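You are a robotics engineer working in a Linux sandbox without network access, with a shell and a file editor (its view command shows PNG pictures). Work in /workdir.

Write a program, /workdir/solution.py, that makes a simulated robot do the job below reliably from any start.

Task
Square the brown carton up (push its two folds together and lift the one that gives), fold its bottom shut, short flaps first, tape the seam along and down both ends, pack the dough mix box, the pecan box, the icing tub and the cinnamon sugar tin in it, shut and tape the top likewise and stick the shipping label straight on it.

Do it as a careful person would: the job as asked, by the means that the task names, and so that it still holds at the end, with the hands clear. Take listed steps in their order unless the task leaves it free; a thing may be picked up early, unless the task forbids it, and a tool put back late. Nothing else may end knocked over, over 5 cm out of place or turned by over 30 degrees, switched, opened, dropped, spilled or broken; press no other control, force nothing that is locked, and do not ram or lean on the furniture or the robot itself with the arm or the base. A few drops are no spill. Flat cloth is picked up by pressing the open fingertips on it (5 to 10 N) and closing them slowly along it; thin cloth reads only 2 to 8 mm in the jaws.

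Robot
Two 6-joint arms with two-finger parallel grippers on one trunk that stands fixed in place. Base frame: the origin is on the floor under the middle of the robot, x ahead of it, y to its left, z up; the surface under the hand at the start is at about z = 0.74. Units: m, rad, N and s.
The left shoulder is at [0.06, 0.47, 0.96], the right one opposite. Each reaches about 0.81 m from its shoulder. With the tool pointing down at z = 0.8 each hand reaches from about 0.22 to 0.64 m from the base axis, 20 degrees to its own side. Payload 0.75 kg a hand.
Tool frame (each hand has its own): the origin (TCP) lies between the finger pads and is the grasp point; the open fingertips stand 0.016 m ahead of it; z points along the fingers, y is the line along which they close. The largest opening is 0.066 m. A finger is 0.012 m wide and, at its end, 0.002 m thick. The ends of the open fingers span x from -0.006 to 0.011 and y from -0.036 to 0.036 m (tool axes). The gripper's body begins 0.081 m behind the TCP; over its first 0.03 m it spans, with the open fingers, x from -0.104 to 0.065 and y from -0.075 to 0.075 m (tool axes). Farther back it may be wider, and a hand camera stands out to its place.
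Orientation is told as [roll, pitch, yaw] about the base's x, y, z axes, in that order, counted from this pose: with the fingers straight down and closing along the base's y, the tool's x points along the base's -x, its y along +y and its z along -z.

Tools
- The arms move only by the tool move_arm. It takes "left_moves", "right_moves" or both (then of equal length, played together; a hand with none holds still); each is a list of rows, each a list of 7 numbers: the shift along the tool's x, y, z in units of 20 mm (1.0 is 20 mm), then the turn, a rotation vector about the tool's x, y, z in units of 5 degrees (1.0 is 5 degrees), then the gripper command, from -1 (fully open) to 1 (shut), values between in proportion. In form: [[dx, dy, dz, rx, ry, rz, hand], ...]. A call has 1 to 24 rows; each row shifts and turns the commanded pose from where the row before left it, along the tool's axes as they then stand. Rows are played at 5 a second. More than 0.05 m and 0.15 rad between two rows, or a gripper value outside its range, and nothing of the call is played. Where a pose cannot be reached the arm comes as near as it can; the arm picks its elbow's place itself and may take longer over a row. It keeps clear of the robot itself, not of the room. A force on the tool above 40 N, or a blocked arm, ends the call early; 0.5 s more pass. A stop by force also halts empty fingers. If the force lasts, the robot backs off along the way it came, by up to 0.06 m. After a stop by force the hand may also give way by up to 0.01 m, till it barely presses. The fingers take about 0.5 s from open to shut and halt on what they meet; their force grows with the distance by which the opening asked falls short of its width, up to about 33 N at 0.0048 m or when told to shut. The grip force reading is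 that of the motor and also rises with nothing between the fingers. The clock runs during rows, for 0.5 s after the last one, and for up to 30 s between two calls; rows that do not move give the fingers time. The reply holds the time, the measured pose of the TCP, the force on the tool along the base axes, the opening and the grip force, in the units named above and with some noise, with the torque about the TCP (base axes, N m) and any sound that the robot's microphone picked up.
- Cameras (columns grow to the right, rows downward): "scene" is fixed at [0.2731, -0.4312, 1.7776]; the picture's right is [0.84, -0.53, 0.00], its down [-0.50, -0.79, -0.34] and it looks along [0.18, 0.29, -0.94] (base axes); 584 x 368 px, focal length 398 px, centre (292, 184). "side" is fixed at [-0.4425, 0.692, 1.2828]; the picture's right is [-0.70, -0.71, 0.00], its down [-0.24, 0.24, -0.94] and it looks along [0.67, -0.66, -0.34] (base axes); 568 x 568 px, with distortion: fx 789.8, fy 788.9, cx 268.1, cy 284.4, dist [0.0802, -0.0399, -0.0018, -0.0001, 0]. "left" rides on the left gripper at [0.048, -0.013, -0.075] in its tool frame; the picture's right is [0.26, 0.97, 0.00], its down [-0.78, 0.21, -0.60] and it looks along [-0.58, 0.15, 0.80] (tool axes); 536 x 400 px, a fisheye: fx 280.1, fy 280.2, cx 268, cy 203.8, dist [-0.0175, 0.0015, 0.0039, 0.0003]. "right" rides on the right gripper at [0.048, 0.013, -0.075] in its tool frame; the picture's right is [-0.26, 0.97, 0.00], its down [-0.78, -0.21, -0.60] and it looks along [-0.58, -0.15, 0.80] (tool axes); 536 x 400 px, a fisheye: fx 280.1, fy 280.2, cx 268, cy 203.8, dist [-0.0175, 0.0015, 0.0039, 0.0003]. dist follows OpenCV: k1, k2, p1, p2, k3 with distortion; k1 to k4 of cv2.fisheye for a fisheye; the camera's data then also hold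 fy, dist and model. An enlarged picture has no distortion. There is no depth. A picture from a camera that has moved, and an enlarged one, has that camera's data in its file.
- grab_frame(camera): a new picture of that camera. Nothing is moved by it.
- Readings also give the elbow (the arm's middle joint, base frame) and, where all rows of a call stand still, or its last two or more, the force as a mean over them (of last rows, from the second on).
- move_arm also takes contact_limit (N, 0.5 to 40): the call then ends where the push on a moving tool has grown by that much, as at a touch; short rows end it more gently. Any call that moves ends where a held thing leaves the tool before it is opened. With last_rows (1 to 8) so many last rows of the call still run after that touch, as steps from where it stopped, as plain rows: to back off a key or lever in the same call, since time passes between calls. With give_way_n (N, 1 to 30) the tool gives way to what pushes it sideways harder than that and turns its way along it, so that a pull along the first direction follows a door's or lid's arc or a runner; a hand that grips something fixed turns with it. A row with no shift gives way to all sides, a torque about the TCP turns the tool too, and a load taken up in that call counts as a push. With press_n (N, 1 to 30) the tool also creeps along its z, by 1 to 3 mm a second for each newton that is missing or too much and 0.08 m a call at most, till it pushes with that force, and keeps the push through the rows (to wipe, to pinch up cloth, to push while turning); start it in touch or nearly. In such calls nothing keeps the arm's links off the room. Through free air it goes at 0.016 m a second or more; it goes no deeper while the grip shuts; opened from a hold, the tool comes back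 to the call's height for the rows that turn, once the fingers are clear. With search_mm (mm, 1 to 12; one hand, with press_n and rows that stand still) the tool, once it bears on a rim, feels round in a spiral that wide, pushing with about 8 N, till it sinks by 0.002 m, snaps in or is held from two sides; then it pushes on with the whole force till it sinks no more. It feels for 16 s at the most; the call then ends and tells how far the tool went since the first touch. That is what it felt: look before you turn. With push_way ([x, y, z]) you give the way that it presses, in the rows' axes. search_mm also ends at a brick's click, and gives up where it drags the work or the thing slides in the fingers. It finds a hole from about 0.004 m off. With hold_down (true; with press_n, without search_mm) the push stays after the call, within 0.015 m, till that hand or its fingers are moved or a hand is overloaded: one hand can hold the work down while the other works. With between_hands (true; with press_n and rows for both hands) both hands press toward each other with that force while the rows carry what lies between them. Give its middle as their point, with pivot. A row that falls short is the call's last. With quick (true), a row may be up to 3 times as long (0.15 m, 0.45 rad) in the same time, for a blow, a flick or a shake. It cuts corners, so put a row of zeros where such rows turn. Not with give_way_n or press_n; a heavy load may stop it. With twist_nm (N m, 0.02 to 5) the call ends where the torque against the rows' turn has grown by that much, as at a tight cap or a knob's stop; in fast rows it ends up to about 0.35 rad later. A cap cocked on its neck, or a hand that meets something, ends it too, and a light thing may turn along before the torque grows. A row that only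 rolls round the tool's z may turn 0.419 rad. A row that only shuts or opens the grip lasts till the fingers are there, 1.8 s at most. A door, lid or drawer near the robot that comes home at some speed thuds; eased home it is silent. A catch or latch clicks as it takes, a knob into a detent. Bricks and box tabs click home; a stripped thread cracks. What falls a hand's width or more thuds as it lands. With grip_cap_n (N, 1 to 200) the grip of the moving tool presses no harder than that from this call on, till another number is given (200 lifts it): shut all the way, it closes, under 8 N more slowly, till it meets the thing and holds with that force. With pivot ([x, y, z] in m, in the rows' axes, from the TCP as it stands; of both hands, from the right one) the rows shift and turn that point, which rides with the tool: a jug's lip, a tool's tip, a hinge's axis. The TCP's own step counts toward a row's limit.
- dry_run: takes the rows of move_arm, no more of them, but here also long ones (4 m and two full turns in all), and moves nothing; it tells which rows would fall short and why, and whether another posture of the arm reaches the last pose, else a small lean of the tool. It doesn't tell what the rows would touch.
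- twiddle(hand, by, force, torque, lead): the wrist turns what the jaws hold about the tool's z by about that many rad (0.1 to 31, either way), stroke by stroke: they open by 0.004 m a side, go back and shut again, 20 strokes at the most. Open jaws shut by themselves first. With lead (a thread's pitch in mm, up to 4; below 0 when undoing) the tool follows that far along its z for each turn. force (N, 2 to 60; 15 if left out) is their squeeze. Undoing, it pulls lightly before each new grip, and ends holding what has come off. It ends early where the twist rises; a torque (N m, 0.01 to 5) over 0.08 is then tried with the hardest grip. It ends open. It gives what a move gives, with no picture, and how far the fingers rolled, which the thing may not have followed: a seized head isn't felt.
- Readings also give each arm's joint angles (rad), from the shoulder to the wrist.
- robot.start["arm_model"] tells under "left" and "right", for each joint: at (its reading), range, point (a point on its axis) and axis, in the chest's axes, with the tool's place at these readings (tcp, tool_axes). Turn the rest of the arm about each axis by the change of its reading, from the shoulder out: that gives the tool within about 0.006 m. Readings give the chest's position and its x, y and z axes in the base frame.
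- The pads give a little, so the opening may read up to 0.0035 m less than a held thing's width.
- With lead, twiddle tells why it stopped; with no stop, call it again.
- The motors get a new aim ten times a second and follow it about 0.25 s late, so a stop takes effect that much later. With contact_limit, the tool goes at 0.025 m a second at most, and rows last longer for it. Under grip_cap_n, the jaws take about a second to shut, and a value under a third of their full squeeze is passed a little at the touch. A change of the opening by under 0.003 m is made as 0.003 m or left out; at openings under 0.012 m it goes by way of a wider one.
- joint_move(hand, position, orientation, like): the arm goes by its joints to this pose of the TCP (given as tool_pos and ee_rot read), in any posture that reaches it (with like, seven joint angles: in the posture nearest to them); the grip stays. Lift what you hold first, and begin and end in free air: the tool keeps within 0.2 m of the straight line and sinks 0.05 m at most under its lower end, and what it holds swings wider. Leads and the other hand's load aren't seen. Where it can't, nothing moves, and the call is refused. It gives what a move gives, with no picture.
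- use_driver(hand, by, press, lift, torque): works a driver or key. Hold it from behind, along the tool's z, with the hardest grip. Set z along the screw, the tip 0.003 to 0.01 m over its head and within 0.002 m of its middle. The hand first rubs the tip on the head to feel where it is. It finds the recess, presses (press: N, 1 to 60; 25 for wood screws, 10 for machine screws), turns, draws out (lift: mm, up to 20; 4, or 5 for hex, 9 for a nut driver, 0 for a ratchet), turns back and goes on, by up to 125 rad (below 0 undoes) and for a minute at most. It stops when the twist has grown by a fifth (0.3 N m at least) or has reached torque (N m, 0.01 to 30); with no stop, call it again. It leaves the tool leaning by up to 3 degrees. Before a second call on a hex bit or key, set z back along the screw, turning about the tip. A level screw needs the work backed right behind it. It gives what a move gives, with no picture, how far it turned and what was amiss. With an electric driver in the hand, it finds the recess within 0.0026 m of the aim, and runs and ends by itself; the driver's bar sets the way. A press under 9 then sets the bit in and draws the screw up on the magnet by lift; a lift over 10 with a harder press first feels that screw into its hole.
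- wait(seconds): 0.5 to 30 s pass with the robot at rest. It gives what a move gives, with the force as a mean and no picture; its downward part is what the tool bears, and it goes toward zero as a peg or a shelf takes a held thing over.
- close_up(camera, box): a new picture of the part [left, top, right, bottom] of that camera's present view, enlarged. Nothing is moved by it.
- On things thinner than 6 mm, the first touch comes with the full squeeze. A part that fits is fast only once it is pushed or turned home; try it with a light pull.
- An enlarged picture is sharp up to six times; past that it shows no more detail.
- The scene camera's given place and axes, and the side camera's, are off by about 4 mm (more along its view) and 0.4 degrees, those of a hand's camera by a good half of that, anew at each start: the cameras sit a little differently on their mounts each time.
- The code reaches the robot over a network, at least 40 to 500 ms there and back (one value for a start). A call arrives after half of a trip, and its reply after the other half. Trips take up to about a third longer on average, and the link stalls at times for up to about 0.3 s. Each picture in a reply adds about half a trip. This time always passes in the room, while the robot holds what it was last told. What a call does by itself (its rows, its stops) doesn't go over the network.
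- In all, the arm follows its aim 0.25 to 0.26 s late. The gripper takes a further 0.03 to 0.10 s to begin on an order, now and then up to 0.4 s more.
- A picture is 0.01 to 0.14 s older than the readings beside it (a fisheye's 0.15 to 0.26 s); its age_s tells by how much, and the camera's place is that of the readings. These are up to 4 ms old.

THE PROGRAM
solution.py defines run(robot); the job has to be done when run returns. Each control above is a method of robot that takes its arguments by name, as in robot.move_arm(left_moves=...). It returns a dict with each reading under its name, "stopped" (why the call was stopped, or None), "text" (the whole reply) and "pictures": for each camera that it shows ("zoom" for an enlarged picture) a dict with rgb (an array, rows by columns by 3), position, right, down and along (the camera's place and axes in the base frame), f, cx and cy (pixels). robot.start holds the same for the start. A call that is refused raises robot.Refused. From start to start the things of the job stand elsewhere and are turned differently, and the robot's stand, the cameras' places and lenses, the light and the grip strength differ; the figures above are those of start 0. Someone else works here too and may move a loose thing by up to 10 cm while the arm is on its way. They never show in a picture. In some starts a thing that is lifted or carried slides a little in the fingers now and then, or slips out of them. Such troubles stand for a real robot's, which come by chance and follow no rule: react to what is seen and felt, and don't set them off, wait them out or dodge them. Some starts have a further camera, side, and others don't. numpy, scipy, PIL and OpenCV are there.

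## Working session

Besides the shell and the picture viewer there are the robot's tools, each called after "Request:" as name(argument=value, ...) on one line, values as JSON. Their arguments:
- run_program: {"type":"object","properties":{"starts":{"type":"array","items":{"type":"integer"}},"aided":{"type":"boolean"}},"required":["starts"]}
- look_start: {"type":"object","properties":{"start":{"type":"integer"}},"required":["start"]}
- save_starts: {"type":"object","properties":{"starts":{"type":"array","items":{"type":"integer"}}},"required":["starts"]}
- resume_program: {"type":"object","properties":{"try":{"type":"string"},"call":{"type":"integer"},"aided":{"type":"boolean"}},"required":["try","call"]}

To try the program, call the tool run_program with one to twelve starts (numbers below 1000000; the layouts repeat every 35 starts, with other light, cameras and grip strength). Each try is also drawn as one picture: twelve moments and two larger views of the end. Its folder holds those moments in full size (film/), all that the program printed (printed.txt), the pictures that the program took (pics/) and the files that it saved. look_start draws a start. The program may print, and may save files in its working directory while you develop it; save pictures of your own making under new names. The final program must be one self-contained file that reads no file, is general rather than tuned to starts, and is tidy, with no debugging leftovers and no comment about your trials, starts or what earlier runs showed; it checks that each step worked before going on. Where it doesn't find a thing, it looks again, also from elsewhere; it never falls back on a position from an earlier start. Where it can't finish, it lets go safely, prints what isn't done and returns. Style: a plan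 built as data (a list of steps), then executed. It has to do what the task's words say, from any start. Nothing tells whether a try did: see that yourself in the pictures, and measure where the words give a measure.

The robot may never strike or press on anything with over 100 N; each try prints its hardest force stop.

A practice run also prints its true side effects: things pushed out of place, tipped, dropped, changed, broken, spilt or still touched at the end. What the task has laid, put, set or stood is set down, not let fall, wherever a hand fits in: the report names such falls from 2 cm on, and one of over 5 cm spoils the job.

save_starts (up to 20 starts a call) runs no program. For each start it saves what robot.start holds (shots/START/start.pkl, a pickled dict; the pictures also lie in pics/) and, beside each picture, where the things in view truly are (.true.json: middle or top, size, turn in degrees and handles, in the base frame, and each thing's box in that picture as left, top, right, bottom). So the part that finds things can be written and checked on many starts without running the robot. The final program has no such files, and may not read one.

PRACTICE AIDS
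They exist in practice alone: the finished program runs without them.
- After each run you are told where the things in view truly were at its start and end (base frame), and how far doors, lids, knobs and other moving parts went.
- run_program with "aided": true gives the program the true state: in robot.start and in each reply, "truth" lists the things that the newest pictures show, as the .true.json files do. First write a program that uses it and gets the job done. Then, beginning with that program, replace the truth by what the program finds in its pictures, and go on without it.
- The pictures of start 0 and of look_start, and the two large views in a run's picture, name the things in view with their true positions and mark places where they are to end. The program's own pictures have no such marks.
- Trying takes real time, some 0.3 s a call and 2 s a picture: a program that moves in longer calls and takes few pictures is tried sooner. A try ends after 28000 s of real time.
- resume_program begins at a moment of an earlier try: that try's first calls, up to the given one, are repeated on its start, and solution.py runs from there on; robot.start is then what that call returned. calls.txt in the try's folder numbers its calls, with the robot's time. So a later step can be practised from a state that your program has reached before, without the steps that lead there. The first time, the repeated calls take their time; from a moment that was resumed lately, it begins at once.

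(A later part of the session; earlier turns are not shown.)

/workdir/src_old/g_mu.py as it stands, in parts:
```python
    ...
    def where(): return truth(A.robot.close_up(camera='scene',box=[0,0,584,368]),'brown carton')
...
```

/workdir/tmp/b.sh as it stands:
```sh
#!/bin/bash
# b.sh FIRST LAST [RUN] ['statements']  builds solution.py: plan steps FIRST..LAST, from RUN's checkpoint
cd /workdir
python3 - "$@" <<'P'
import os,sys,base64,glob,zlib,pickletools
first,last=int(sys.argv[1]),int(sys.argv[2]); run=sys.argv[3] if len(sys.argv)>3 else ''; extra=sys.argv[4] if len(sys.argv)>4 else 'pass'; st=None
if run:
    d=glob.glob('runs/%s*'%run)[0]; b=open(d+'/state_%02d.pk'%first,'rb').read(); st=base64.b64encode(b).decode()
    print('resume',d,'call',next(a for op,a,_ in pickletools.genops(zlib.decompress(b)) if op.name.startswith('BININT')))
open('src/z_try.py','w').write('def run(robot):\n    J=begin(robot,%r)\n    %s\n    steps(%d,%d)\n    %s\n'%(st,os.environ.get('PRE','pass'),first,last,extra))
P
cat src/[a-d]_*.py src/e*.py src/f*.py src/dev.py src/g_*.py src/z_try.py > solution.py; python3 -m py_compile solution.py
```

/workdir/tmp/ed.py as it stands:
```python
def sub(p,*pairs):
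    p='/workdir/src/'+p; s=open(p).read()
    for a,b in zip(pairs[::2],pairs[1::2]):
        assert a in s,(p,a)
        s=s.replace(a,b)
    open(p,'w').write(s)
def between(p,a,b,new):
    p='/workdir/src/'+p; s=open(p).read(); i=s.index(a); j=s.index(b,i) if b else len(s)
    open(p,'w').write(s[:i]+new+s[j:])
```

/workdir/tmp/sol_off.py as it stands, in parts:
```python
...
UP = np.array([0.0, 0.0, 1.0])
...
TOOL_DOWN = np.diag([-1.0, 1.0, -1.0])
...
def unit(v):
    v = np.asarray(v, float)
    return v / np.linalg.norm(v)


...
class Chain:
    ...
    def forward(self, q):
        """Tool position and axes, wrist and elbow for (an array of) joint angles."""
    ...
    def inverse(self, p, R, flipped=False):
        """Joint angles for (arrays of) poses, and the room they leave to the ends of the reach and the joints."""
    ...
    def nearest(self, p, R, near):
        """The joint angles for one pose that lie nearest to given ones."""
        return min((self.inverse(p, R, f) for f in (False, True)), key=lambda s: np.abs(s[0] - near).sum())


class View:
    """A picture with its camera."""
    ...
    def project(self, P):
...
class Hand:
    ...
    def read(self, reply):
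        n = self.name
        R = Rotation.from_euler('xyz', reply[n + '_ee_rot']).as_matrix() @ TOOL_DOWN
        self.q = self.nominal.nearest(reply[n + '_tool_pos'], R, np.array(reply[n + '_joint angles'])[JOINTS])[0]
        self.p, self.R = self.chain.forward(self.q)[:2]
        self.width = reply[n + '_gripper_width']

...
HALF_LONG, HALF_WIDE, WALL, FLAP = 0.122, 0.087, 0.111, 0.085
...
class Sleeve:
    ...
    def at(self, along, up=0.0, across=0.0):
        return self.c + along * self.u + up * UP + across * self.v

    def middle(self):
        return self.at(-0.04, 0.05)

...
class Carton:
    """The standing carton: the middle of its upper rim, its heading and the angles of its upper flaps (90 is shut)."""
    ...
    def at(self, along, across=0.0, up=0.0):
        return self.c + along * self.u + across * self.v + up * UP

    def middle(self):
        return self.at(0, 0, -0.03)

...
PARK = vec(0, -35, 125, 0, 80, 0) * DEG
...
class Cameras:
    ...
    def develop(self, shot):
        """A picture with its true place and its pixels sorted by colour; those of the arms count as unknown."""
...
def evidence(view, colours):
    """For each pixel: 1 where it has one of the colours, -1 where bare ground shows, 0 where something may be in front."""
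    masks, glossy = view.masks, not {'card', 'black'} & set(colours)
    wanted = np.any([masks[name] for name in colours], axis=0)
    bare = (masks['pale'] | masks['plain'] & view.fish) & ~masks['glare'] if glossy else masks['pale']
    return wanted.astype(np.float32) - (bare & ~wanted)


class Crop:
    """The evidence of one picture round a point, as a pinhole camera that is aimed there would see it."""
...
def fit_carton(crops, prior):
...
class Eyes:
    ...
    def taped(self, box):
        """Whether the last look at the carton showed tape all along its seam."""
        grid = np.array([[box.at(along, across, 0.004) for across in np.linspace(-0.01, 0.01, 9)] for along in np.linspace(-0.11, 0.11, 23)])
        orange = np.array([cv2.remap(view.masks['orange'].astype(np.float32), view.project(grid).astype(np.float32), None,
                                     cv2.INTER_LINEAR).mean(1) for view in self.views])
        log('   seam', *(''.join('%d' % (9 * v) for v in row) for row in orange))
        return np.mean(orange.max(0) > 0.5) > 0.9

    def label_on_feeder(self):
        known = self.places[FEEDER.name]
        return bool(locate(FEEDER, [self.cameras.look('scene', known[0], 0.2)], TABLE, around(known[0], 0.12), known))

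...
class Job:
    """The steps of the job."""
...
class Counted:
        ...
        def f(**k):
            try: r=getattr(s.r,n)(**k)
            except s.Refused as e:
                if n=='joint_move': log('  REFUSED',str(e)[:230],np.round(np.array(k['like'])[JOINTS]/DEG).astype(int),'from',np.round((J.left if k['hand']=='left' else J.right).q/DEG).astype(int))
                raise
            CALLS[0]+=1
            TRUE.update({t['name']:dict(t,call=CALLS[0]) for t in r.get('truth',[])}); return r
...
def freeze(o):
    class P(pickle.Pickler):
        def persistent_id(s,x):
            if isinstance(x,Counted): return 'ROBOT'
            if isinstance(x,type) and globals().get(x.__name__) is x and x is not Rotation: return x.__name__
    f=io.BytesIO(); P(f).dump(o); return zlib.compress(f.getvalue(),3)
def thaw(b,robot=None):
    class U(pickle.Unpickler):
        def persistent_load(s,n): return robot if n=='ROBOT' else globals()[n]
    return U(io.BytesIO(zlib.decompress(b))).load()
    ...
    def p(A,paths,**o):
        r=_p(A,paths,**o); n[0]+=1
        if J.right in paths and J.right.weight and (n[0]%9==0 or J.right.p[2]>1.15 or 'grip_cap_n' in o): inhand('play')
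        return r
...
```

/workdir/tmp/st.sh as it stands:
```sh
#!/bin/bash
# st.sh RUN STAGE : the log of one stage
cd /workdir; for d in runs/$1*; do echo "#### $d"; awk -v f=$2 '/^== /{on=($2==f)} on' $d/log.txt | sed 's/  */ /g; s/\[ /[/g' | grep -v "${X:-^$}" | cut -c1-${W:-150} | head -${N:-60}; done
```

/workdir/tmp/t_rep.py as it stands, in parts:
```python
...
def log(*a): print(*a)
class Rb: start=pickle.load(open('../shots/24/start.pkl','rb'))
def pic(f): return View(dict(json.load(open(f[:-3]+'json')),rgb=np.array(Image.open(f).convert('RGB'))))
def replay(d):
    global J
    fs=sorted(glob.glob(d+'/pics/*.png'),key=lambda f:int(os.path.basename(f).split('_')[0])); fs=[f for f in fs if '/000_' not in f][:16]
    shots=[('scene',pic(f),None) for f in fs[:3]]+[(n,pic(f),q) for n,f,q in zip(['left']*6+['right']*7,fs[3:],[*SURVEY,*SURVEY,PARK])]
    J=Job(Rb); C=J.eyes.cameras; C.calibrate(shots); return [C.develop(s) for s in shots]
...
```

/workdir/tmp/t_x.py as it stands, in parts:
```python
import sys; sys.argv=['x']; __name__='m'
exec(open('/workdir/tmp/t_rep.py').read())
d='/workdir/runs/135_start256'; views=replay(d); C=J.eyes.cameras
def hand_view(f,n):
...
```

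View /workdir/tmp/a.png

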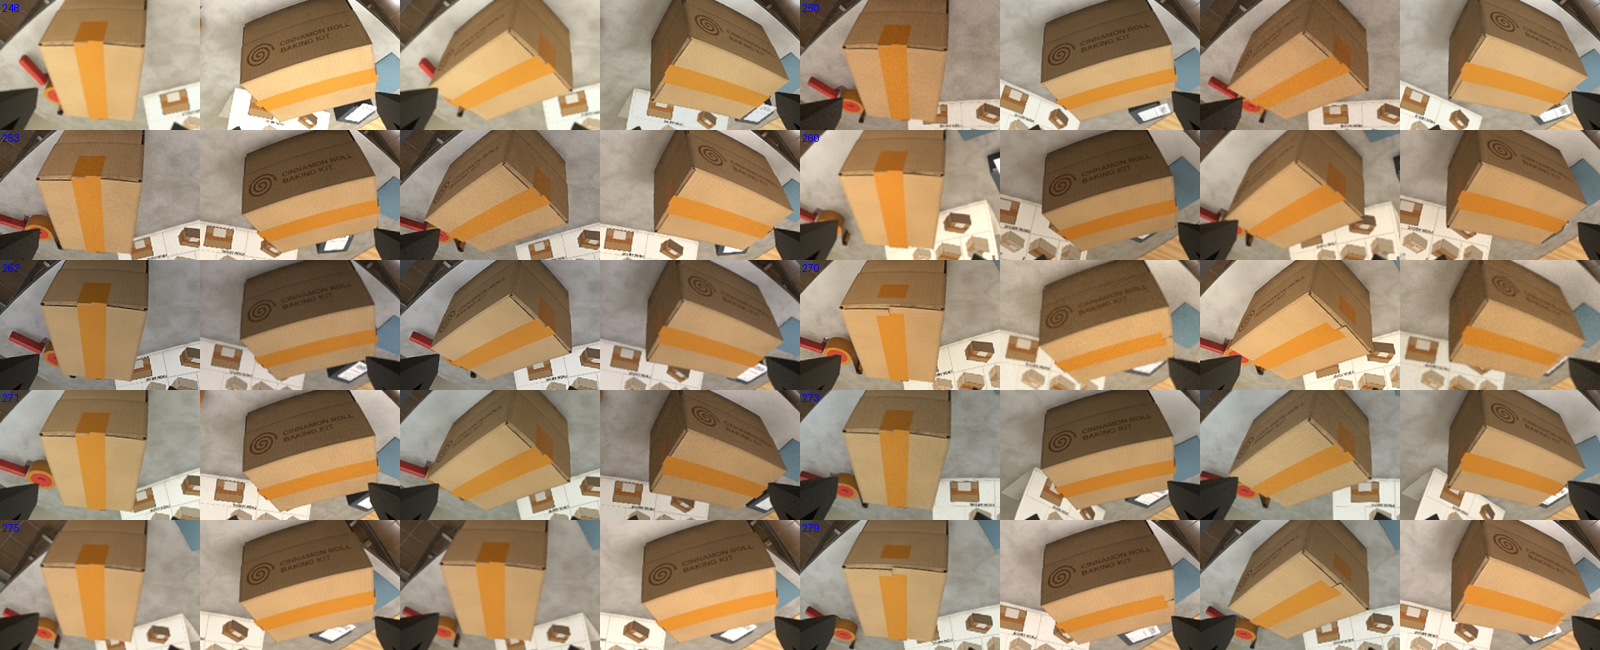

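```bash
cd /workdir; python3 - <<'P'
import glob,re,numpy as np
for s in (270,279,262,248,250,271,273):
    d='runs/135_start%d'%s
    L=[l.split() for l in open(d+'/calls.txt')]; t=np.array([float(l[1]) for l in L]); dt=np.diff(t,prepend=0)
    # strokes = long stretches without pictures
    pics=[k for k,l in enumerate(L) if l[3] in('grab_frame','close_up')]
    for a,b in zip(pics,pics[1:]):
        if b-a>70: print(s,a+1,b+1,' '.join(('J' if L[k][3]=='joint_move' else '%.0f'%(10*dt[k])) for k in range(a+25,b)))
P
```

```text
270 391 479 13 10 9 8 11 11 10 11 17 8 9 13 18 9 15 14 15 15 14 15 33 14 27 13 15 14 15 16 14 15 34 13 10 11 11 10 11 11 10 11 21 20 19 19 8 9 10 12 11 46 35 J J J J J J J 31 22 11 25 11
270 826 916 10 9 9 10 11 10 11 14 9 9 12 20 10 15 15 14 15 15 14 34 14 29 13 14 15 14 15 14 15 33 10 11 11 10 11 10 11 11 10 11 11 15 21 20 19 12 12 11 11 10 11 43 32 J J J J J J J 31 23 10 25 11
279 349 441 12 10 9 8 11 10 11 10 15 8 12 20 9 14 16 14 19 22 19 14 15 14 15 14 14 33 14 27 12 15 14 15 14 14 15 33 10 11 10 10 11 10 11 20 21 18 19 8 8 11 10 11 48 33 J J J J J J J J 30 23 10 25 11
279 768 855 10 9 9 11 11 10 10 15 8 13 18 8 15 14 14 15 14 15 32 14 29 13 14 14 15 14 14 15 32 11 10 10 11 10 11 10 11 10 21 20 18 11 10 8 11 10 11 42 33 J J J J J J J J 31 22 10 25 11
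262 345 439 16 14 14 12 14 14 15 15 18 12 16 23 13 18 18 19 18 18 19 36 17 30 17 17 19 17 18 19 18 39 13 14 15 13 15 13 14 14 14 20 24 24 22 22 14 12 14 15 15 16 19 16 14 14 14 50 37 J J J J J J J 34 27 14 28 15
262 490 595 12 16 14 16 12 12 12 16 15 17 12 13 12 17 18 17 12 12 12 14 14 14 14 19 12 12 18 23 12 19 18 18 18 18 19 36 19 34 16 18 18 17 18 18 18 35 15 14 14 14 14 14 14 14 13 14 16 24 24 23 21 15 15 15 14 14 50 37 J J J J J J J 37 26 14 29 15
262 974 1061 14 14 12 14 15 15 14 18 16 23 12 18 18 17 19 19 18 36 19 32 18 19 18 18 19 19 18 36 13 15 14 14 15 13 16 14 14 14 19 24 25 23 14 18 14 14 15 14 46 37 J J J J J J J 36 27 14 28 14
248 520 614 16 12 13 12 14 14 13 14 18 11 17 22 12 19 17 18 17 18 19 35 17 30 16 18 17 18 17 23 24 22 18 18 18 17 18 36 14 13 15 15 13 14 14 13 14 14 24 24 22 22 14 12 13 14 14 49 37 J J J J J J J 34 26 14 29 14
248 935 1027 14 12 16 14 12 13 13 14 14 14 18 13 11 16 22 12 18 17 20 19 18 18 36 19 33 17 17 19 17 17 19 17 36 14 13 14 15 13 14 13 14 13 14 14 23 24 21 14 13 14 15 14 13 47 35 J J J J J J J 34 25 14 29 14
250 381 468 12 11 8 7 10 10 10 11 13 12 18 8 14 13 14 14 14 14 33 13 26 12 14 16 14 13 14 14 32 9 10 10 10 10 9 10 10 10 15 20 20 18 17 10 8 10 10 9 47 31 J J J J J J J 30 22 10 24 10
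250 799 886 9 8 8 10 9 12 10 14 12 17 8 14 14 13 15 15 15 31 14 28 12 15 14 15 14 14 14 32 10 9 10 10 10 9 10 10 10 9 16 19 20 18 12 12 9 10 10 10 41 32 J J J J J J J 29 22 10 24 11
271 406 496 11 15 12 13 11 13 13 14 13 16 11 14 21 13 16 17 17 16 17 17 34 17 29 14 17 17 16 17 17 17 35 13 12 14 12 13 13 13 12 13 13 13 22 24 21 20 15 13 13 12 13 48 37 J J J J J J J 35 24 13 28 14
271 841 928 13 10 13 12 13 13 16 11 15 21 10 17 17 17 16 17 17 35 16 31 15 18 16 17 19 17 16 35 13 13 13 12 13 13 12 13 13 12 18 23 22 22 13 14 13 13 12 13 44 35 J J J J J J J 33 25 12 27 14
273 392 497 11 11 9 11 12 11 11 13 15 13 12 11 11 13 16 13 11 11 11 13 17 14 11 11 11 15 9 13 19 9 15 15 15 15 16 15 33 15 27 13 16 15 15 15 15 17 33 11 11 11 11 12 11 12 11 11 21 21 19 20 11 10 11 11 11 47 34 J J J J J J J J 33 23 11 26 12
273 830 917 13 11 11 10 10 12 11 11 15 13 19 9 15 15 16 15 16 15 33 17 29 14 15 15 15 15 15 15 33 11 11 11 11 11 11 11 11 11 11 22 21 19 11 11 9 11 12 11 43 33 J J J J J J J 33 23 11 25 12
```

```bash
cd /workdir; for s in 224 226 228 231 232 239 241 218; do N=80 W=62 tmp/st.sh 134_start$s 8 | grep -E '^#|^0\.(0[6-9]|1)|off' | sed 's/GUN.*//; s/BOX.*//; s/#[0-9]* vuz//; s/lag//' | awk '/^#/{print; next} {printf "%s|", $0} END{print ""}' | sed 's/0\.014 //g; s/0\.//g'; done
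```

```text
#### runs/134_start224
062 [4 83 12] [4 4 1] w21.9 |070 [4 92 11] [4 2 1] w21.9 *rip |076 [3 97 11] [5 3 1] w21.9 |082 [4 103 11] [4 4 1] w21.9 |088 [4 107 10] [4 5 1] w21.9 |094 [3 113 10] [5 5 1] w21.9 *rip |100 [4 118 10] [4 7 1] w21.9 |106 [4 125 10] [4 6 0] w21.9 |112 [4 131 9] [4 5 1] w22.1 |118 [1 158 -6] [7 -15 15] w21.6 |118 008 [2 143 -8] [6 -1 12] w21.6 |118 004 [3 138 -10] [5 5 9] w21.6 |118 002 [7 135 -9] [1 7 7] w21.9 *rip |118 002 [8 133 -10] [0 9 7] w21.9 *rip |118 002 [9 131 -12] [-1 4 9] w22.1 |118 002 [10 130 -12] [-2 2 9] w22.3 |118 -008 [11 129 -19] [-3 1 6] w22.3 |118 -018 [10 128 -30] [-2 1 7] w22.5 *rip |118 -026 [11 128 -37] [-3 0 6] w22.5 |off [6 201 80] [2 -3 5] w22.5 *snap |
#### runs/134_start226
062 [12 77 10] [7 2 4] w22.5 *rip |070 [13 84 8] [6 4 2] w22.8 |076 [12 88 8] [7 6 2] w23.0 |082 [12 92 8] [7 7 1] w23.0 |088 [13 100 8] [6 5 1] w23.0 *rip |094 [13 105 7] [6 6 0] w23.0 |100 [14 110 7] [5 7 0] w23.0 |106 [14 117 8] [5 6 0] w23.0 *rip |112 [13 122 7] [6 7 0] w23.0 |118 [13 129 7] [6 6 0] w23.0 |124 [13 135 7] [6 6 0] w23.0 |130 [10 162 -7] [9 -15 14] w21.8 |130 008 [9 149 -14] [10 -2 15] w21.8 |130 004 [13 139 -10] [6 9 7] w21.8 |130 002 [16 132 -9] [3 15 4] w21.8 |130 002 [17 128 -10] [2 19 6] w22.4 |130 002 [18 126 -14] [1 7 10] w23.0 *rip |130 002 [19 125 -15] [0 2 10] w23.0 |130 -008 [21 125 -21] [-2 0 7] w23.0 *rip |130 -018 [21 125 -31] [-2 0 7] w23.0 |130 -026 [22 125 -40] [-3 0 7] w23.0 |off [15 199 78] [4 -4 6] w22.7 *snap |
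#### runs/134_start228
062 [1 75 5] [7 5 4] w22.7 *rip |070 [3 84 5] [5 4 1] w22.8 |076 [2 88 4] [6 6 1] w22.8 |082 [2 94 4] [6 6 1] w22.8 |088 [2 99 4] [6 7 0] w22.8 |094 [3 105 4] [5 7 0] w23.0 *rip |100 [3 110 4] [5 8 0] w23.0 |106 [4 115 4] [4 8 0] w23.0 *rip |112 [4 122 4] [4 8 0] w23.0 |118 [4 127 4] [4 8 0] w23.0 |124 [1 155 -11] [7 -14 14] w21.8 |124 008 [0 141 -14] [8 0 11] w21.8 |124 004 [5 133 -13] [3 8 7] w21.8 |124 002 [6 129 -13] [2 12 5] w21.8 |124 002 [6 128 -15] [2 14 6] w22.1 |124 002 [8 122 -17] [0 8 9] w22.8 |124 002 [9 121 -18] [-1 2 10] w22.8 *rip |124 -008 [10 121 -26] [-2 1 8] w22.8 *rip |124 -018 [11 122 -36] [-3 0 7] w22.8 |124 -026 [11 121 -43] [-3 0 7] w22.8 |off [6 193 76] [2 -2 4] w22.7 *snap |
#### runs/134_start231
062 [1 76 8] [7 6 4] w23.0 *rip |070 [3 85 7] [5 5 1] w23.0 |076 [2 92 7] [6 5 1] w23.0 |082 [3 97 7] [5 5 0] w23.0 *rip |088 [4 103 7] [4 6 0] w23.0 |094 [3 108 7] [5 7 0] w23.0 |100 [3 113 7] [5 7 0] w23.0 |106 [3 120 7] [5 7 0] w23.0 *rip |112 [3 125 7] [5 8 0] w23.0 |118 [4 142 5] [4 -4 2] w23.0 |124 [-2 158 -10] [10 -14 16] w21.8 |124 008 [1 146 -11] [7 -2 11] w21.8 |124 004 [3 135 -10] [5 9 6] w21.8 |124 002 [6 130 -10] [2 14 4] w21.8 |124 002 [6 127 -11] [2 17 5] w22.6 |124 002 [8 125 -16] [0 5 10] w22.6 *rip |124 002 [9 125 -16] [-1 1 10] w22.6 |124 -008 [9 124 -24] [-1 0 8] w23.0 *rip |124 -018 [10 124 -34] [-2 0 8] w23.0 |124 -026 [10 124 -42] [-2 0 8] w23.0 |off [6 197 76] [2 -3 7] w22.6 *snap |
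#### runs/134_start232
062 [4 80 12] [4 3 1] w21.6 |070 [3 88 12] [5 3 0] w22.0 *rip |076 [3 94 12] [5 3 1] w22.0 |082 [4 99 12] [4 4 0] w22.0 |088 [4 104 11] [4 5 1] w22.0 *rip |094 [3 112 11] [5 3 1] w22.0 |100 [4 115 11] [4 6 1] w22.0 |106 [3 121 10] [5 6 1] w22.0 |112 [4 129 10] [4 4 1] w22.0 |118 [-1 154 -5] [9 -15 15] w21.6 |118 008 [0 141 -8] [8 -2 12] w21.6 |118 004 [3 135 -9] [5 4 9] w21.6 |118 002 [6 132 -8] [2 7 6] w22.0 *rip |118 002 [8 130 -9] [0 9 7] w22.0 |118 002 [9 129 -11] [-1 3 9] w22.0 *rip |118 002 [9 128 -10] [-1 2 8] w22.3 |118 -008 [10 127 -19] [-2 2 7] w22.3 |118 -018 [10 125 -28] [-2 1 7] w22.3 *rip |118 -026 [10 125 -36] [-2 0 6] w22.3 |off [4 197 82] [4 -1 4] w22.3 *snap |
#### runs/134_start239
062 [14 79 14] [5 5 1] w22.0 *rip |070 [14 87 13] [5 5 1] w22.0 |076 [14 93 12] [5 5 1] w22.0 *rip |082 [13 99 12] [6 5 1] w22.0 |088 [13 104 11] [6 5 1] w22.4 |094 [13 110 11] [6 6 1] w22.4 |100 [14 117 10] [5 5 1] w22.4 *rip |106 [14 122 9] [5 6 1] w22.4 |112 [13 128 9] [6 6 1] w22.8 |118 [13 133 8] [6 7 1] w22.8 |124 [13 139 8] [6 7 1] w22.8 |130 [8 166 -8] [11 -14 17] w21.7 |130 008 [12 152 -10] [7 0 12] w21.7 |130 004 [16 141 -9] [3 11 7] w21.7 |130 002 [18 137 -10] [1 15 6] w21.7 |130 002 [19 135 -12] [0 17 8] w22.0 *rip |130 002 [19 129 -13] [0 10 9] w22.8 |130 002 [20 128 -15] [-1 3 11] w22.8 |130 -008 [21 127 -24] [-2 1 10] w22.8 *rip |130 -018 [21 127 -33] [-2 1 10] w22.8 |130 -026 [21 127 -41] [-2 0 9] w22.8 |off [16 198 79] [3 -1 5] w22.8 *snap |
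#### runs/134_start241
062 [15 79 13] [4 4 1] w21.8 *rip |070 [15 87 12] [4 4 1] w21.8 *rip |076 [15 92 11] [4 5 2] w22.1 |082 [14 97 10] [5 5 2] w22.1 |088 [14 104 9] [5 5 1] w22.4 |094 [15 108 9] [4 6 1] w22.4 |100 [14 114 8] [5 6 1] w22.4 *rip |106 [14 120 8] [5 6 1] w22.7 |112 [15 126 7] [4 6 1] w22.7 |118 [15 135 7] [4 4 1] w22.7 |124 [10 162 -8] [9 -17 15] w21.8 |124 008 [12 145 -11] [7 0 13] w21.8 |124 004 [15 135 -10] [4 10 8] w21.8 |124 002 [18 133 -11] [1 12 6] w21.8 |124 002 [20 132 -12] [-1 13 7] w21.8 *rip |124 002 [19 129 -13] [0 5 9] w22.1 |124 002 [19 126 -14] [0 4 9] w22.4 |124 -008 [20 124 -23] [-1 3 8] w22.7 *rip |124 -018 [21 124 -32] [-2 0 7] w22.7 |124 -026 [22 124 -41] [-3 0 8] w22.7 |off [17 196 79] [2 -2 5] w22.7 *snap |
#### runs/134_start218
062 [5 81 16] [3 3 0] w21.7 |070 [4 88 15] [4 4 1] w21.7 *rip |076 [3 95 15] [5 3 0] w21.7 |082 [4 100 15] [4 4 0] w21.7 |088 [3 105 14] [5 5 1] w21.7 *rip |094 [3 111 14] [5 5 0] w21.7 |100 [4 116 14] [4 6 1] w21.7 |106 [3 122 13] [5 6 1] w21.7 |112 [4 127 13] [4 7 1] w22.0 |118 [-1 155 -2] [9 -15 15] w21.7 |118 008 [1 140 -5] [7 0 12] w21.7 |118 004 [4 136 -6] [4 4 9] w21.7 |118 002 [7 133 -5] [1 7 7] w21.7 *rip |118 002 [8 132 -6] [0 9 8] w22.0 |118 002 [9 130 -8] [-1 3 10] w22.0 *rip |118 002 [8 129 -8] [0 2 9] w22.0 |118 -008 [9 128 -15] [-1 2 6] w22.4 |118 -018 [9 126 -25] [-1 2 7] w22.4 *rip |118 -026 [9 126 -34] [-1 1 7] w22.7 |off [6 197 86] [2 -2 4] w22.7 *snap |
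```

```bash
cd /workdir; grep -n -B2 -A32 "def develop" src/e1_lens.py | head -80; grep -n -A22 "def colour_masks\|def masks\|orange" src/e1_lens.py src/e2_fit.py | head -50; cat tmp/t_rep.py; sed -n '/^class Carton/,$p' src/d_carton.py
```

```text
67-        return camera, View(self.robot.close_up(camera=camera, box=box)['pictures']['zoom']), None
68-
69:    def develop(self, shot):
70-        """A picture with its true place and its pixels sorted by colour; those of the arms count as unknown."""
71-        camera = shot[0]
72-        view = self.true(*shot, self.errors[camera])
73-        view.masks = self.palettes[camera].sort(view.rgb)
74-        blind = self.arms_in(view) if camera == 'scene' else self.palettes[camera].blind
75-        for name in ('black', 'plain'):
76-            view.masks[name] &= ~blind
77-        return view
78-
79-    def arms_in(self, view):
80-        """The pixels of a picture that the hands and the forearms may cover."""
81-        covered = np.zeros(view.rgb.shape[:2], np.uint8)
82-        for hand in self.hands.values():
83-            for centre, radius in zip(*balls(hand, hand.q, hand.width)):
84-                size = (radius + 0.012) * view.f[0] / np.linalg.norm(centre - view.p)
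85-                cv2.circle(covered, [int(v) for v in view.project(centre).clip(-9999, 9999)], int(size), 1, -1)
86-        return covered > 0
87-
88-    def look(self, camera, point=None, radius=None):
89-        return self.develop(self.shoot(camera, point, radius))
90-
91-    def calibrate(self, shots):
92-        """Find the errors of joints and cameras that make the rays to each landmark meet. Tells whether they do."""
93-        marks = [landmarks(view) for _, view, _ in shots]
94-        links = []
95-        for i, j in itertools.combinations([k for k, found in enumerate(marks) if found], 2):
96-            a, b = alike(marks[i], marks[j])
97-            if shots[j][0] != 'scene':
98-                links += [(i, j, *marks[i][1][m], *marks[j][1][n]) for m, n in list(zip(a, b))[::1 + len(a) // 80]]
99-        if len(links) < 200:
100-            return False
101-        links = np.array(links)
src/e2_fit.py:4:HUES = {'card': (-72, -42, 0.18, 0.56, 0), 'orange': (-68, -32, 0.56, 3, 0), 'yellow': (-110, -70, 0.45, 3, 0),
src/e2_fit.py-5-        'red': (-32, 15, 0.35, 3, 1), 'green': (-175, -122, 0.22, 3, 2), 'blue': (122, 168, 0.38, 3, 2)}
src/e2_fit.py-6-CROP, PITCH = 256, 0.005
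src/e2_fit.py-7-
src/e2_fit.py-8-
src/e2_fit.py-9-class Palette:
src/e2_fit.py-10-    """Sorts the pixels of one camera by colour, measured against the grey of the table."""
src/e2_fit.py-11-
src/e2_fit.py-12-    def __init__(self, views):
src/e2_fit.py-13-        rgb = np.concatenate([view.rgb[::3, ::3].reshape(-1, 3) for view in views])
src/e2_fit.py-14-        rgb = rgb[(rgb[:, 1] > np.median(rgb[:, 1])) & (rgb.max(1) < 250)]
src/e2_fit.py-15-        self.grey = np.zeros(2)
src/e2_fit.py-16-        for near in (0.2, 0.12, 0.06):
src/e2_fit.py-17-            tint = self.tint(rgb)
src/e2_fit.py-18-            neutral = np.linalg.norm(tint, axis=-1) < near
src/e2_fit.py-19-            self.grey += np.median(tint[neutral], axis=0)
src/e2_fit.py-20-        self.level = np.median(rgb[neutral, 1])
src/e2_fit.py-21-        brightest = np.max([view.rgb.max(-1) for view in views], axis=0)
src/e2_fit.py-22-        self.blind = cv2.dilate((brightest < 0.6 * self.level).astype(np.uint8), np.ones((9, 9))) > 0
src/e2_fit.py-23-
src/e2_fit.py-24-    def tint(self, rgb):
src/e2_fit.py-25-        logs = np.log(rgb + 8.0)
src/e2_fit.py-26-        return logs[..., ::2] - logs[..., 1:2] - self.grey
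# replays the survey of a run from its pictures:  python3 tmp/t_rep.py RUNDIR...
import os,glob,sys,json,pickle
from PIL import Image
dirs=[os.path.abspath(d) for d in sys.argv[1:]]
os.chdir('/workdir/tmp'); exec(open('sol_off.py').read())
def log(*a): print(*a)
class Rb: start=pickle.load(open('../shots/24/start.pkl','rb'))
def pic(f): return View(dict(json.load(open(f[:-3]+'json')),rgb=np.array(Image.open(f).convert('RGB'))))
def replay(d):
    global J
    fs=sorted(glob.glob(d+'/pics/*.png'),key=lambda f:int(os.path.basename(f).split('_')[0])); fs=[f for f in fs if '/000_' not in f][:16]
    shots=[('scene',pic(f),None) for f in fs[:3]]+[(n,pic(f),q) for n,f,q in zip(['left']*6+['right']*7,fs[3:],[*SURVEY,*SURVEY,PARK])]
    J=Job(Rb); C=J.eyes.cameras; C.calibrate(shots); return [C.develop(s) for s in shots]
if __name__=='__main__':
  for d in dirs:
    views=replay(d); print(d, {k:np.round(v[:6]/DEG,1) for k,v in J.eyes.cameras.errors.items() if k!='scene'})
    grid, pale = votes(views, ('pale', 'card'), TABLE, ((0.15, 0.45), (-0.6, 0.4))); print('edge',grid[0, 3 + np.argmax(pale.mean(0)[6:] - pale.mean(0)[:-6]), 0])
    for th in (FLAT,GUN,FEEDER,*GOODS): print(th.name,locate(th,views,*th.grounds[0]))
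class Carton:
    """The standing carton: the middle of its upper rim, its heading and the angles of its upper flaps (90 is shut)."""

    RADIUS = 0.28

    def __init__(self, centre, facing, angles=(0, 0, 0, 0)):
        self.c, self.facing, self.angles = np.array(centre, float), facing, dict(zip(SIDES, angles))
        self.v, self.u = heading(facing), heading(facing + 90)
        self.R = np.column_stack([self.v, self.u, UP])

    def at(self, along, across=0.0, up=0.0):
        return self.c + along * self.u + across * self.v + up * UP

    def middle(self):
        return self.at(0, 0, -0.03)

    def near(self, other):
        return abs(self.facing - other.facing) < 5 and np.linalg.norm(self.c - other.c) < 0.012

    def tipped(self):
        """The shut carton, once it is laid on its far wall."""
        return Sleeve(self.at(0, 0.053), self.facing, 90, 0)

    def out(self, side):
        return side[0] * self.u + side[1] * self.v

    def flap(self, side, angle):
        """The middle of a flap's hinge, the direction from there to its edge, and its outer normal."""
        out, cos, sin = self.out(side), np.cos(angle * DEG), np.sin(angle * DEG)
        hinge = self.at(side[0] * HALF_LONG, side[1] * HALF_WIDE, -0.004 * abs(side[0]))
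        return hinge, UP * cos - out * sin, out * cos + UP * sin

    def on(self, side, angle, radius, off=0.002):
        hinge, along, normal = self.flap(side, angle)
        return hinge + radius * along + off * normal

    def walls(self):
        height = self.c[2] - TABLE
        floor = [Block(self.at(0, 0, 0.002 - height), (0.17, 0.24, 0.004), self.R)] * int(height < WALL + FLAP / 2)
        return floor + [Block(self.at(a * HALF_LONG, b * HALF_WIDE, -height / 2),
                              (0.178 if a else 0.004, 0.248 if b else 0.004, height), self.R) for a, b in SIDES]

    def flaps(self):
        blocks = []
        for side, angle in self.angles.items():
            hinge, along, normal = self.flap(side, angle)
            blocks.append(Block(hinge + FLAP / 2 * along, (FLAP, 0.162 if side[0] else 0.24, 0.004),
                                np.column_stack([along, np.cross(normal, along), normal])))
        return blocks
```

```bash
cd /workdir; sed -n 24,42p src/e2_fit.py; tmp/b.sh 0 21; cp solution.py tmp/sol_off.py; cat > tmp/t_tp.py <<'P'
import sys,re; runs=sys.argv[1:]; sys.argv=['x']; __name__='m'
exec(open('/workdir/tmp/t_rep.py').read())
def hand_view(f,n):
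    C=J.eyes.cameras
    v=pic(f); M=View(Rb.start['pictures'][n]); h=C.hands[n]; p0,R0=h.nominal.forward(h.nominal.nearest(Rb.start[n+'_tool_pos'],TOOL_DOWN,PARK)[0])[:2]
    R=v.R@M.R.T@R0; p=v.p-R@(R0.T@(M.p-p0)); qs=[h.nominal.inverse(p[None],R[None],fl) for fl in (0,1)]; h.q=max(qs,key=lambda q:q[1][0])[0][0]; return C.develop((n,v,h.q))
out=[]
for s in runs:
    d='/workdir/runs/135_start'+s; views=replay(d); E=J.eyes; E.edge=0.25
    fs=sorted(glob.glob(d+'/pics/*.png'),key=lambda f:int(f.split('/')[-1].split('_')[0])); ns=[(int(f.split('/')[-1].split('_')[0]),f.split('_')[-1][:-4],f) for f in fs]
    gaps=[k for k in range(1,len(ns)) if ns[k][0]-ns[k-1][0]>70]
    for g in gaps:
        top=g>len(ns)-30
        ks=[k for k in range(g,len(ns)-1) if ns[k][1]=='left' and ns[k+1][1]=='right' and ns[k-1][1]=='zoom']
        for k,facing in ((ks[0],48),)+(((ks[2],6),) if not top and s not in('262','275') else ()):
            J.left.q=J.right.q=PARK
            vs=[E.cameras.develop(('scene',pic(ns[k-1][2]),None)),hand_view(ns[k][2],'left'),hand_view(ns[k+1][2],'right')]
            prior=Carton((0.41,-0.184,0.853 if top else 0.937),facing,(90,90,90,90))
            crops=[Crop(v,evidence(v,('card','orange')),prior.middle(),0.3) for v in vs]
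            for c in crops: c.values[((c.ground[...,0]<0.3)|(c.ground[...,1]>0.2))&(c.values>0)]=0
            box=fit_carton(crops,prior)[0]; out.append((s,top,facing,vs,box,E.cameras.palettes)); print(s,top,np.round(box.c,3),round(box.facing),flush=True)
open('/workdir/tmp/tp_%s.pk'%runs[0],'wb').write(freeze(out))
P
(python3 tmp/t_tp.py 270 279 262 248 > tmp/o1.txt 2>&1 &  python3 tmp/t_tp.py 250 260 271 273 > tmp/o2.txt 2>&1; wait); cat tmp/o1.txt tmp/o2.txt | cut -c1-150 | tail -32
```

```text
    def tint(self, rgb):
        logs = np.log(rgb + 8.0)
        return logs[..., ::2] - logs[..., 1:2] - self.grey

    def sort(self, rgb):
        rgb = cv2.GaussianBlur(rgb.astype(np.float32), (0, 0), 0.7)
        tint, light = self.tint(rgb), rgb.max(-1) / self.level
        hue, depth = np.arctan2(tint[..., 1], tint[..., 0]) / DEG, np.linalg.norm(tint, axis=-1)
        masks = {name: (hue > first) & (hue < last) & (depth * light.clip(1) ** wash > low) & (depth < high) & (light > 0.17)
                 for name, (first, last, low, high, wash) in HUES.items()}
        plain = ~np.any(list(masks.values()), axis=0)
        masks.update(card=masks['card'] & (light > 0.42), pale=plain & (light > 0.68), black=plain & (light < 0.5),
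                     plain=plain, glare=(rgb.max(-1) > 232) | (light > 1.15) & (depth > 0.12))
        return masks


def evidence(view, colours):
    """For each pixel: 1 where it has one of the colours, -1 where bare ground shows, 0 where something may be in front."""
    masks, glossy = view.masks, not {'card', 'black'} & set(colours)
calib 2135 0.917096018735363 0.13911527493545275
270 False [ 0.415 -0.189  0.937] 56
270 False [ 0.402 -0.184  0.937] 4
270 True [ 0.393 -0.179  0.853] 46
calib 1765 0.8651558073654391 0.18874924071383903
279 False [ 0.42  -0.184  0.937] 54
279 False [ 0.401 -0.184  0.937] 8
279 True [ 0.389 -0.176  0.853] 48
calib 2676 0.9349775784753364 0.1299208997162836
262 False [ 0.41  -0.184  0.937] 52
262 False [ 0.41  -0.184  0.937] 52
262 True [ 0.39  -0.183  0.853] 46
calib 2823 0.9493446687920651 0.1276419010817709
248 False [ 0.41  -0.196  0.937] 56
248 False [ 0.4   -0.184  0.937] 6
248 True [ 0.395 -0.18   0.853] 45
calib 2571 0.9144301828082458 0.14398055343716623
250 False [ 0.412 -0.176  0.937] 55
250 False [ 0.396 -0.184  0.937] 6
250 True [ 0.395 -0.175  0.853] 48
calib 1838 0.9423286180631121 0.13290467103740772
260 False [ 0.415 -0.188  0.937] 55
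260 False [ 0.396 -0.209  0.937] 8
260 True [ 0.394 -0.181  0.853] 46
calib 3486 0.953241537578887 0.13673284283497777
271 False [ 0.412 -0.189  0.937] 53
271 False [ 0.405 -0.186  0.937] 6
271 True [ 0.396 -0.179  0.853] 44
calib 2447 0.914997956681651 0.14227925964616192
273 False [ 0.411 -0.184  0.937] 52
273 False [ 0.4   -0.185  0.937] 6
273 True [ 0.393 -0.174  0.853] 45
```

```bash
cd /workdir; cat > tmp/t_tp2.py <<'P'
import sys; sys.argv=['x']; __name__='m'
exec(open('/workdir/tmp/t_rep.py').read())
def profile(box,view):
    runs=np.arange(-0.15,0.151,0.005); down=np.maximum(0,np.abs(runs)-HALF_LONG)
    along=runs.clip(-HALF_LONG,HALF_LONG)
    grid=np.array([[box.at(a,x,0.003-d) for x in np.linspace(-0.06,0.06,13)] for a,d in zip(along,down)])
    normals=np.where(down[:,None]>0,np.sign(runs)[:,None]*box.u,UP)
    facing=np.sum(normals*(view.p-box.c-along[:,None]*box.u),1)/np.linalg.norm(view.p-box.c)
    logs=np.log(cv2.GaussianBlur(view.rgb.astype(np.float32),(0,0),0.7)+8)
    warmth=cv2.remap(logs[...,0]-logs[...,2],view.project(grid).astype(np.float32),None,cv2.INTER_LINEAR)
    return np.median(warmth[:,5:8],1)-np.median(warmth[:,[0,1,2,-3,-2,-1]],1),facing
for f in ('270','250'):
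    for s,top,facing,vs,box,pal in thaw(open('tp_%s.pk'%f,'rb').read()):
        for n,v in zip('SLR',vs):
            c,fa=profile(box,v)
            if facing==6 and n!='R' or facing==48 and n=='R' and s not in ('270',): continue
            t=''.join('.' if a<0.2 else '%d'%np.clip(x*10,0,9) for x,a in zip(c,fa)); print(s,'TB'[not top],'%2d'%facing,n,t[:6],t[6:-6],t[-6:],np.round(fa[[0,-1]],2))
P
python3 tmp/t_tp2.py
```

```text
270 B 48 S ...... 3677777776777777776777766666666666666666666652000 ...... [-0.3   0.02]
270 B 48 L ...... 2577777777777777777777777777777767777777777663000 000002 [-1.06  0.51]
270 B 48 R ...... 1788878878878878877778777777777777777777777774000 ...... [-0.41 -0.14]
270 B  6 R 223443 4787887778787877777777777787777777777777777641000 ...... [ 0.29 -0.84]
270 T 48 S ...... 8776666666666666666666666666666666555555555555554 ...... [-0.2  -0.05]
270 T 48 L ...... 4787767777767777777777777777777777777777777766676 477777 [-1.08  0.53]
270 T 48 R ...... 8777777787777788788787877777778787777777777777774 ...... [-0.26 -0.29]
279 B 48 S ...... 2677666666666666666666666666666655555555555443100 ...... [-0.35  0.08]
279 B 48 L ...... 1467777777777777777777777777777777777767776772000 000002 [-1.07  0.53]
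279 B  6 R 111232 1777777777777777777777777777777777777777777641010 ...... [ 0.24 -0.8 ]
279 T 48 S ...... 7666666666666666666655555555555555444444443333332 ...... [-0.3   0.04]
279 T 48 L ...... 3577777666677777777777777777777777777777777777776 699988 [-1.08  0.53]
262 B 48 S ...... 1000000000001111111111222222223233333333100000000 ...... [-0.09 -0.1 ]
262 B 48 L ...... 4676666666666666666666666666666666666666400000000 000028 [-1.07  0.53]
262 B 48 S ...... 1000000000000111111111222222222333333333333333443 ...... [-0.09 -0.1 ]
262 B 48 L ...... 3677666666666666666666666666666666666666667666676 389999 [-1.07  0.52]
262 T 48 S ...... 0000000000001111111112222222223233333333333333334 ...... [-0.1  -0.08]
262 T 48 L ...... 3566666666666666666666666676666766666666666666676 598888 [-1.08  0.53]
248 B 48 S ...... 0000000000000000000000000111111222223333334444443 ...... [-0.12 -0.15]
248 B 48 L ...... 4677666666666666666666666666666666666666666666674 389998 [-1.06  0.5 ]
248 B  6 R 111332 2777777777667777776666666666666777666676666666677 ...... [ 0.28 -0.84]
248 T 48 S ...... 2000000000000000000011111122222233333333434444444 ...... [-0.16 -0.09]
248 T 48 L ...... 3566666666666666666666666666666666666666666666676 568877 [-1.08  0.53]
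250 B 48 S ...... 6777677767666666666666666666555555555444444444332 ...... [-0.2  -0.07]
250 B 48 L ...... 2467766776667777777777667777777776666767776777776 269999 [-1.07  0.52]
250 B  6 R 112453 4777777777777777777777777777777777777777777777896 ...... [ 0.26 -0.82]
250 T 48 S ...... 7666666666666666666555555555555444444443333333332 ...... [-0.14 -0.1 ]
250 T 48 L ...... 1357766666666666666776677767777667677767777667776 568888 [-1.08  0.53]
260 B 48 S ...... 7777777777777777777777777777777777777776777666664 ...... [-0.39  0.2 ]
260 B 48 L ...... 0268777777777777777777777777777777777777777777775 368888 [-1.06  0.51]
260 B  6 R 123553 6877777777877777777777777777777777777777777777886 ...... [ 0.23 -0.8 ]
260 T 48 S ...... 8777777767677777767677776776676676666666666666665 ...... [-0.33  0.15]
260 T 48 L ...... 1367777766777777777777777777777777777777777777776 457666 [-1.08  0.53]
271 B 48 S ...... 1555444444444433333333222222111111000000000000000 ...... [ 0.02 -0.21]
271 B 48 L ...... 4777766666666766666767766667766776676666766666676 368888 [-1.07  0.52]
271 B  6 R 111233 1688787778777777777777777777777777777777777777788 ...... [ 0.26 -0.81]
271 T 48 S ...... 2444444333333333332222221111110000000000000000000 ...... [ 0.02 -0.2 ]
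271 T 48 L ...... 4677666666666666666666677767777777777777777766766 457766 [-1.09  0.54]
273 B 48 S ...... 1554444444444333333333222221211110000000000000000 ...... [-0.01 -0.18]
273 B 48 L ...... 1367777777777767777777777777777777777766667676776 459888 [-1.07  0.51]
273 B  6 R 223322 5777777777777777777777777777777777777777777777972 ...... [ 0.25 -0.81]
273 T 48 S ...... 3444444343333333222222111111000000000000000000000 ...... [ 0.   -0.18]
273 T 48 L ...... 1357766666666677776777777766677776777777666766667 557666 [-1.08  0.53]
```

```bash
cd /workdir; python3 - <<'P'
exec(open('/workdir/tmp/ed.py').read())
between('e3_eyes.py','    def taped(self, box):','    def label_on_feeder(self):','''    def taped(self, box):
        """Whether the last look at the carton showed tape without a gap, along the seam and down the left end."""
        track = [box.at(min(run, HALF_LONG), 0, 0.003 - max(0, run - HALF_LONG)) for run in np.arange(-0.115, 0.152, 0.005)]
        grid = np.array(track)[:, None] + np.linspace(-0.065, 0.065, 14)[:, None] * box.v
        warmer = np.full(len(track), -1.0)
        for view in self.views:
            logs = np.log(cv2.GaussianBlur(view.rgb.astype(np.float32), (0, 0), 0.7) + 8)
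            warmth = cv2.remap(logs[..., 0] - logs[..., 2], view.project(grid).astype(np.float32), None, cv2.INTER_LINEAR)
            shown = (grid[:, 0, 2] > box.c[2]) | (unit(view.p - track[-1]) @ box.u > 0.3)
            warmer[shown] = np.maximum(warmer, np.percentile(warmth, 85, axis=1) - np.median(warmth, axis=1))[shown]
        log('   seam', ''.join('%d' % np.clip(10 * v, 0, 9) for v in warmer))
        return np.convolve(np.abs(warmer) < 0.2, np.ones(3)).max() < 3

''')
P
grep -n -A3 "def between" tmp/ed.py; tmp/b.sh 0 21; cp solution.py tmp/sol_off.py; cat > tmp/t_tp3.py <<'P'
import sys; sys.argv=['x']; __name__='m'
exec(open('/workdir/tmp/t_rep.py').read())
J=Job(Rb)
def log(*a): print(*a,end=' ')
for f in ('270','250'):
    for s,top,facing,vs,box,pal in thaw(open('tp_%s.pk'%f,'rb').read()):
        if facing==6: continue
        J.eyes.views=vs; print(s,'TB'[not top],J.eyes.taped(box))
import glob
for d in sorted(glob.glob('/workdir/runs/134_*')):
    L=open(d+'/log.txt').read().split('\n')
    fs=sorted(glob.glob(d+'/view_*_Carton.pk')); ns=[int(f.split('_')[-2]) for f in fs]
    for l in L:
        if l.startswith('off #'):
            n=int(l.split()[1][1:]); f=[f for f,m in zip(fs,ns) if m>n][:1]
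            if f:
                o=thaw(open(f[0],'rb').read()); x=o['x']; J.eyes.views=o['views']; print(d[-3:],n,J.eyes.taped(Carton((x[0],x[1],o['box'].c[2]),x[2])))
P
python3 tmp/t_tp3.py
```

```text
7:def between(p,a,b,new):
8-    p='/workdir/src/'+p; s=open(p).read(); i=s.index(a); j=s.index(b,i) if b else len(s)
9-    open(p,'w').write(s[:i]+new+s[j:])
   seam 777777777777777777777777777777777776676677663200000002 270 B False
   seam 777777777777787777777777777777777777777777777775377776 270 T True
   seam 877777777777777777777777777777777777777777765200000002 279 B False
   seam 877777777777777777777777777777777777777777777775689888 279 T True
   seam 777777777777777777777777777767766666766430000001000018 262 B False
   seam 787777777777777777777777777777767666666676667775389998 262 B True
   seam 777777777777777777777777777777777676676667667766488888 262 T True
   seam 677777777777676766666666666666666666666666666675489988 248 B True
   seam 777777777777777777777777777777666766666666666776357777 248 T True
   seam 787777777777777777777777777777777777777777777775469988 250 B True
   seam 777777778788777777777777777777777777777777777776368887 250 T True
   seam 778777777787788787777777777777777777777777777765378888 260 B True
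   seam 777777777777777777777777777777777777777777777777347666 260 T True
   seam 777887777877777777777777777777776776676776676676368888 271 B True
   seam 887777777777788777777777777777777777776777777776457666 271 T True
   seam 888777777777777777777777777777777777776777767776348888 273 B True
   seam 877777777777777777777777777777777777777777777776447666 273 T True
   seam 788777777777777777777777777777777677667777777766499989 214 422 True
   seam 777777777777777777777777777777777777777777677765888888 214 855 True
   seam 687777777777777777777777777777777776767766777776588888 216 425 True
   seam 777777777777777777777777777777777777777777777776366666 216 849 True
   seam 787777777777777777777777777776666666667677677776898888 218 484 True
   seam 777777777777777777777777777777777775200000000000688777 218 907 False
   seam 777777778777777777777777777777777777766777766777787777 218 1057 True
   seam 777777777777777777777777777776666666777777777776338999 219 441 True
   seam 878777887777777777777777777777777777776777777775268888 219 871 True
   seam 788878788877777877777777777777777777777777777777258877 224 476 True
   seam 788777787877778887777777777777777777777777777776356666 224 909 True
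   seam 677777777777777777777777777776777676776777777775479888 226 434 True
   seam 777777777777777777777777777777777776767766776764588888 226 891 True
   seam 677777777777777777777777777777777777777777677775588998 228 488 True
   seam 777777777777777777777777777777777777777776777776378888 228 921 True
   seam 888877878878888778787777777777777777677777777777258888 231 430 True
   seam 877887777777778788777777777777777777777777666777666666 231 858 True
   seam 778777777777777777777777777777777766777777777777269999 232 490 True
   seam 777777777777777777777777777777777777777777767776288888 232 922 True
   seam 787777777777777777777777777777777777776677777774999998 239 471 True
   seam 888777777777777777777777777777777777777777777674699988 241 475 True
   seam 777777777777777777777777777777777777777777777776698888 241 905 True
```

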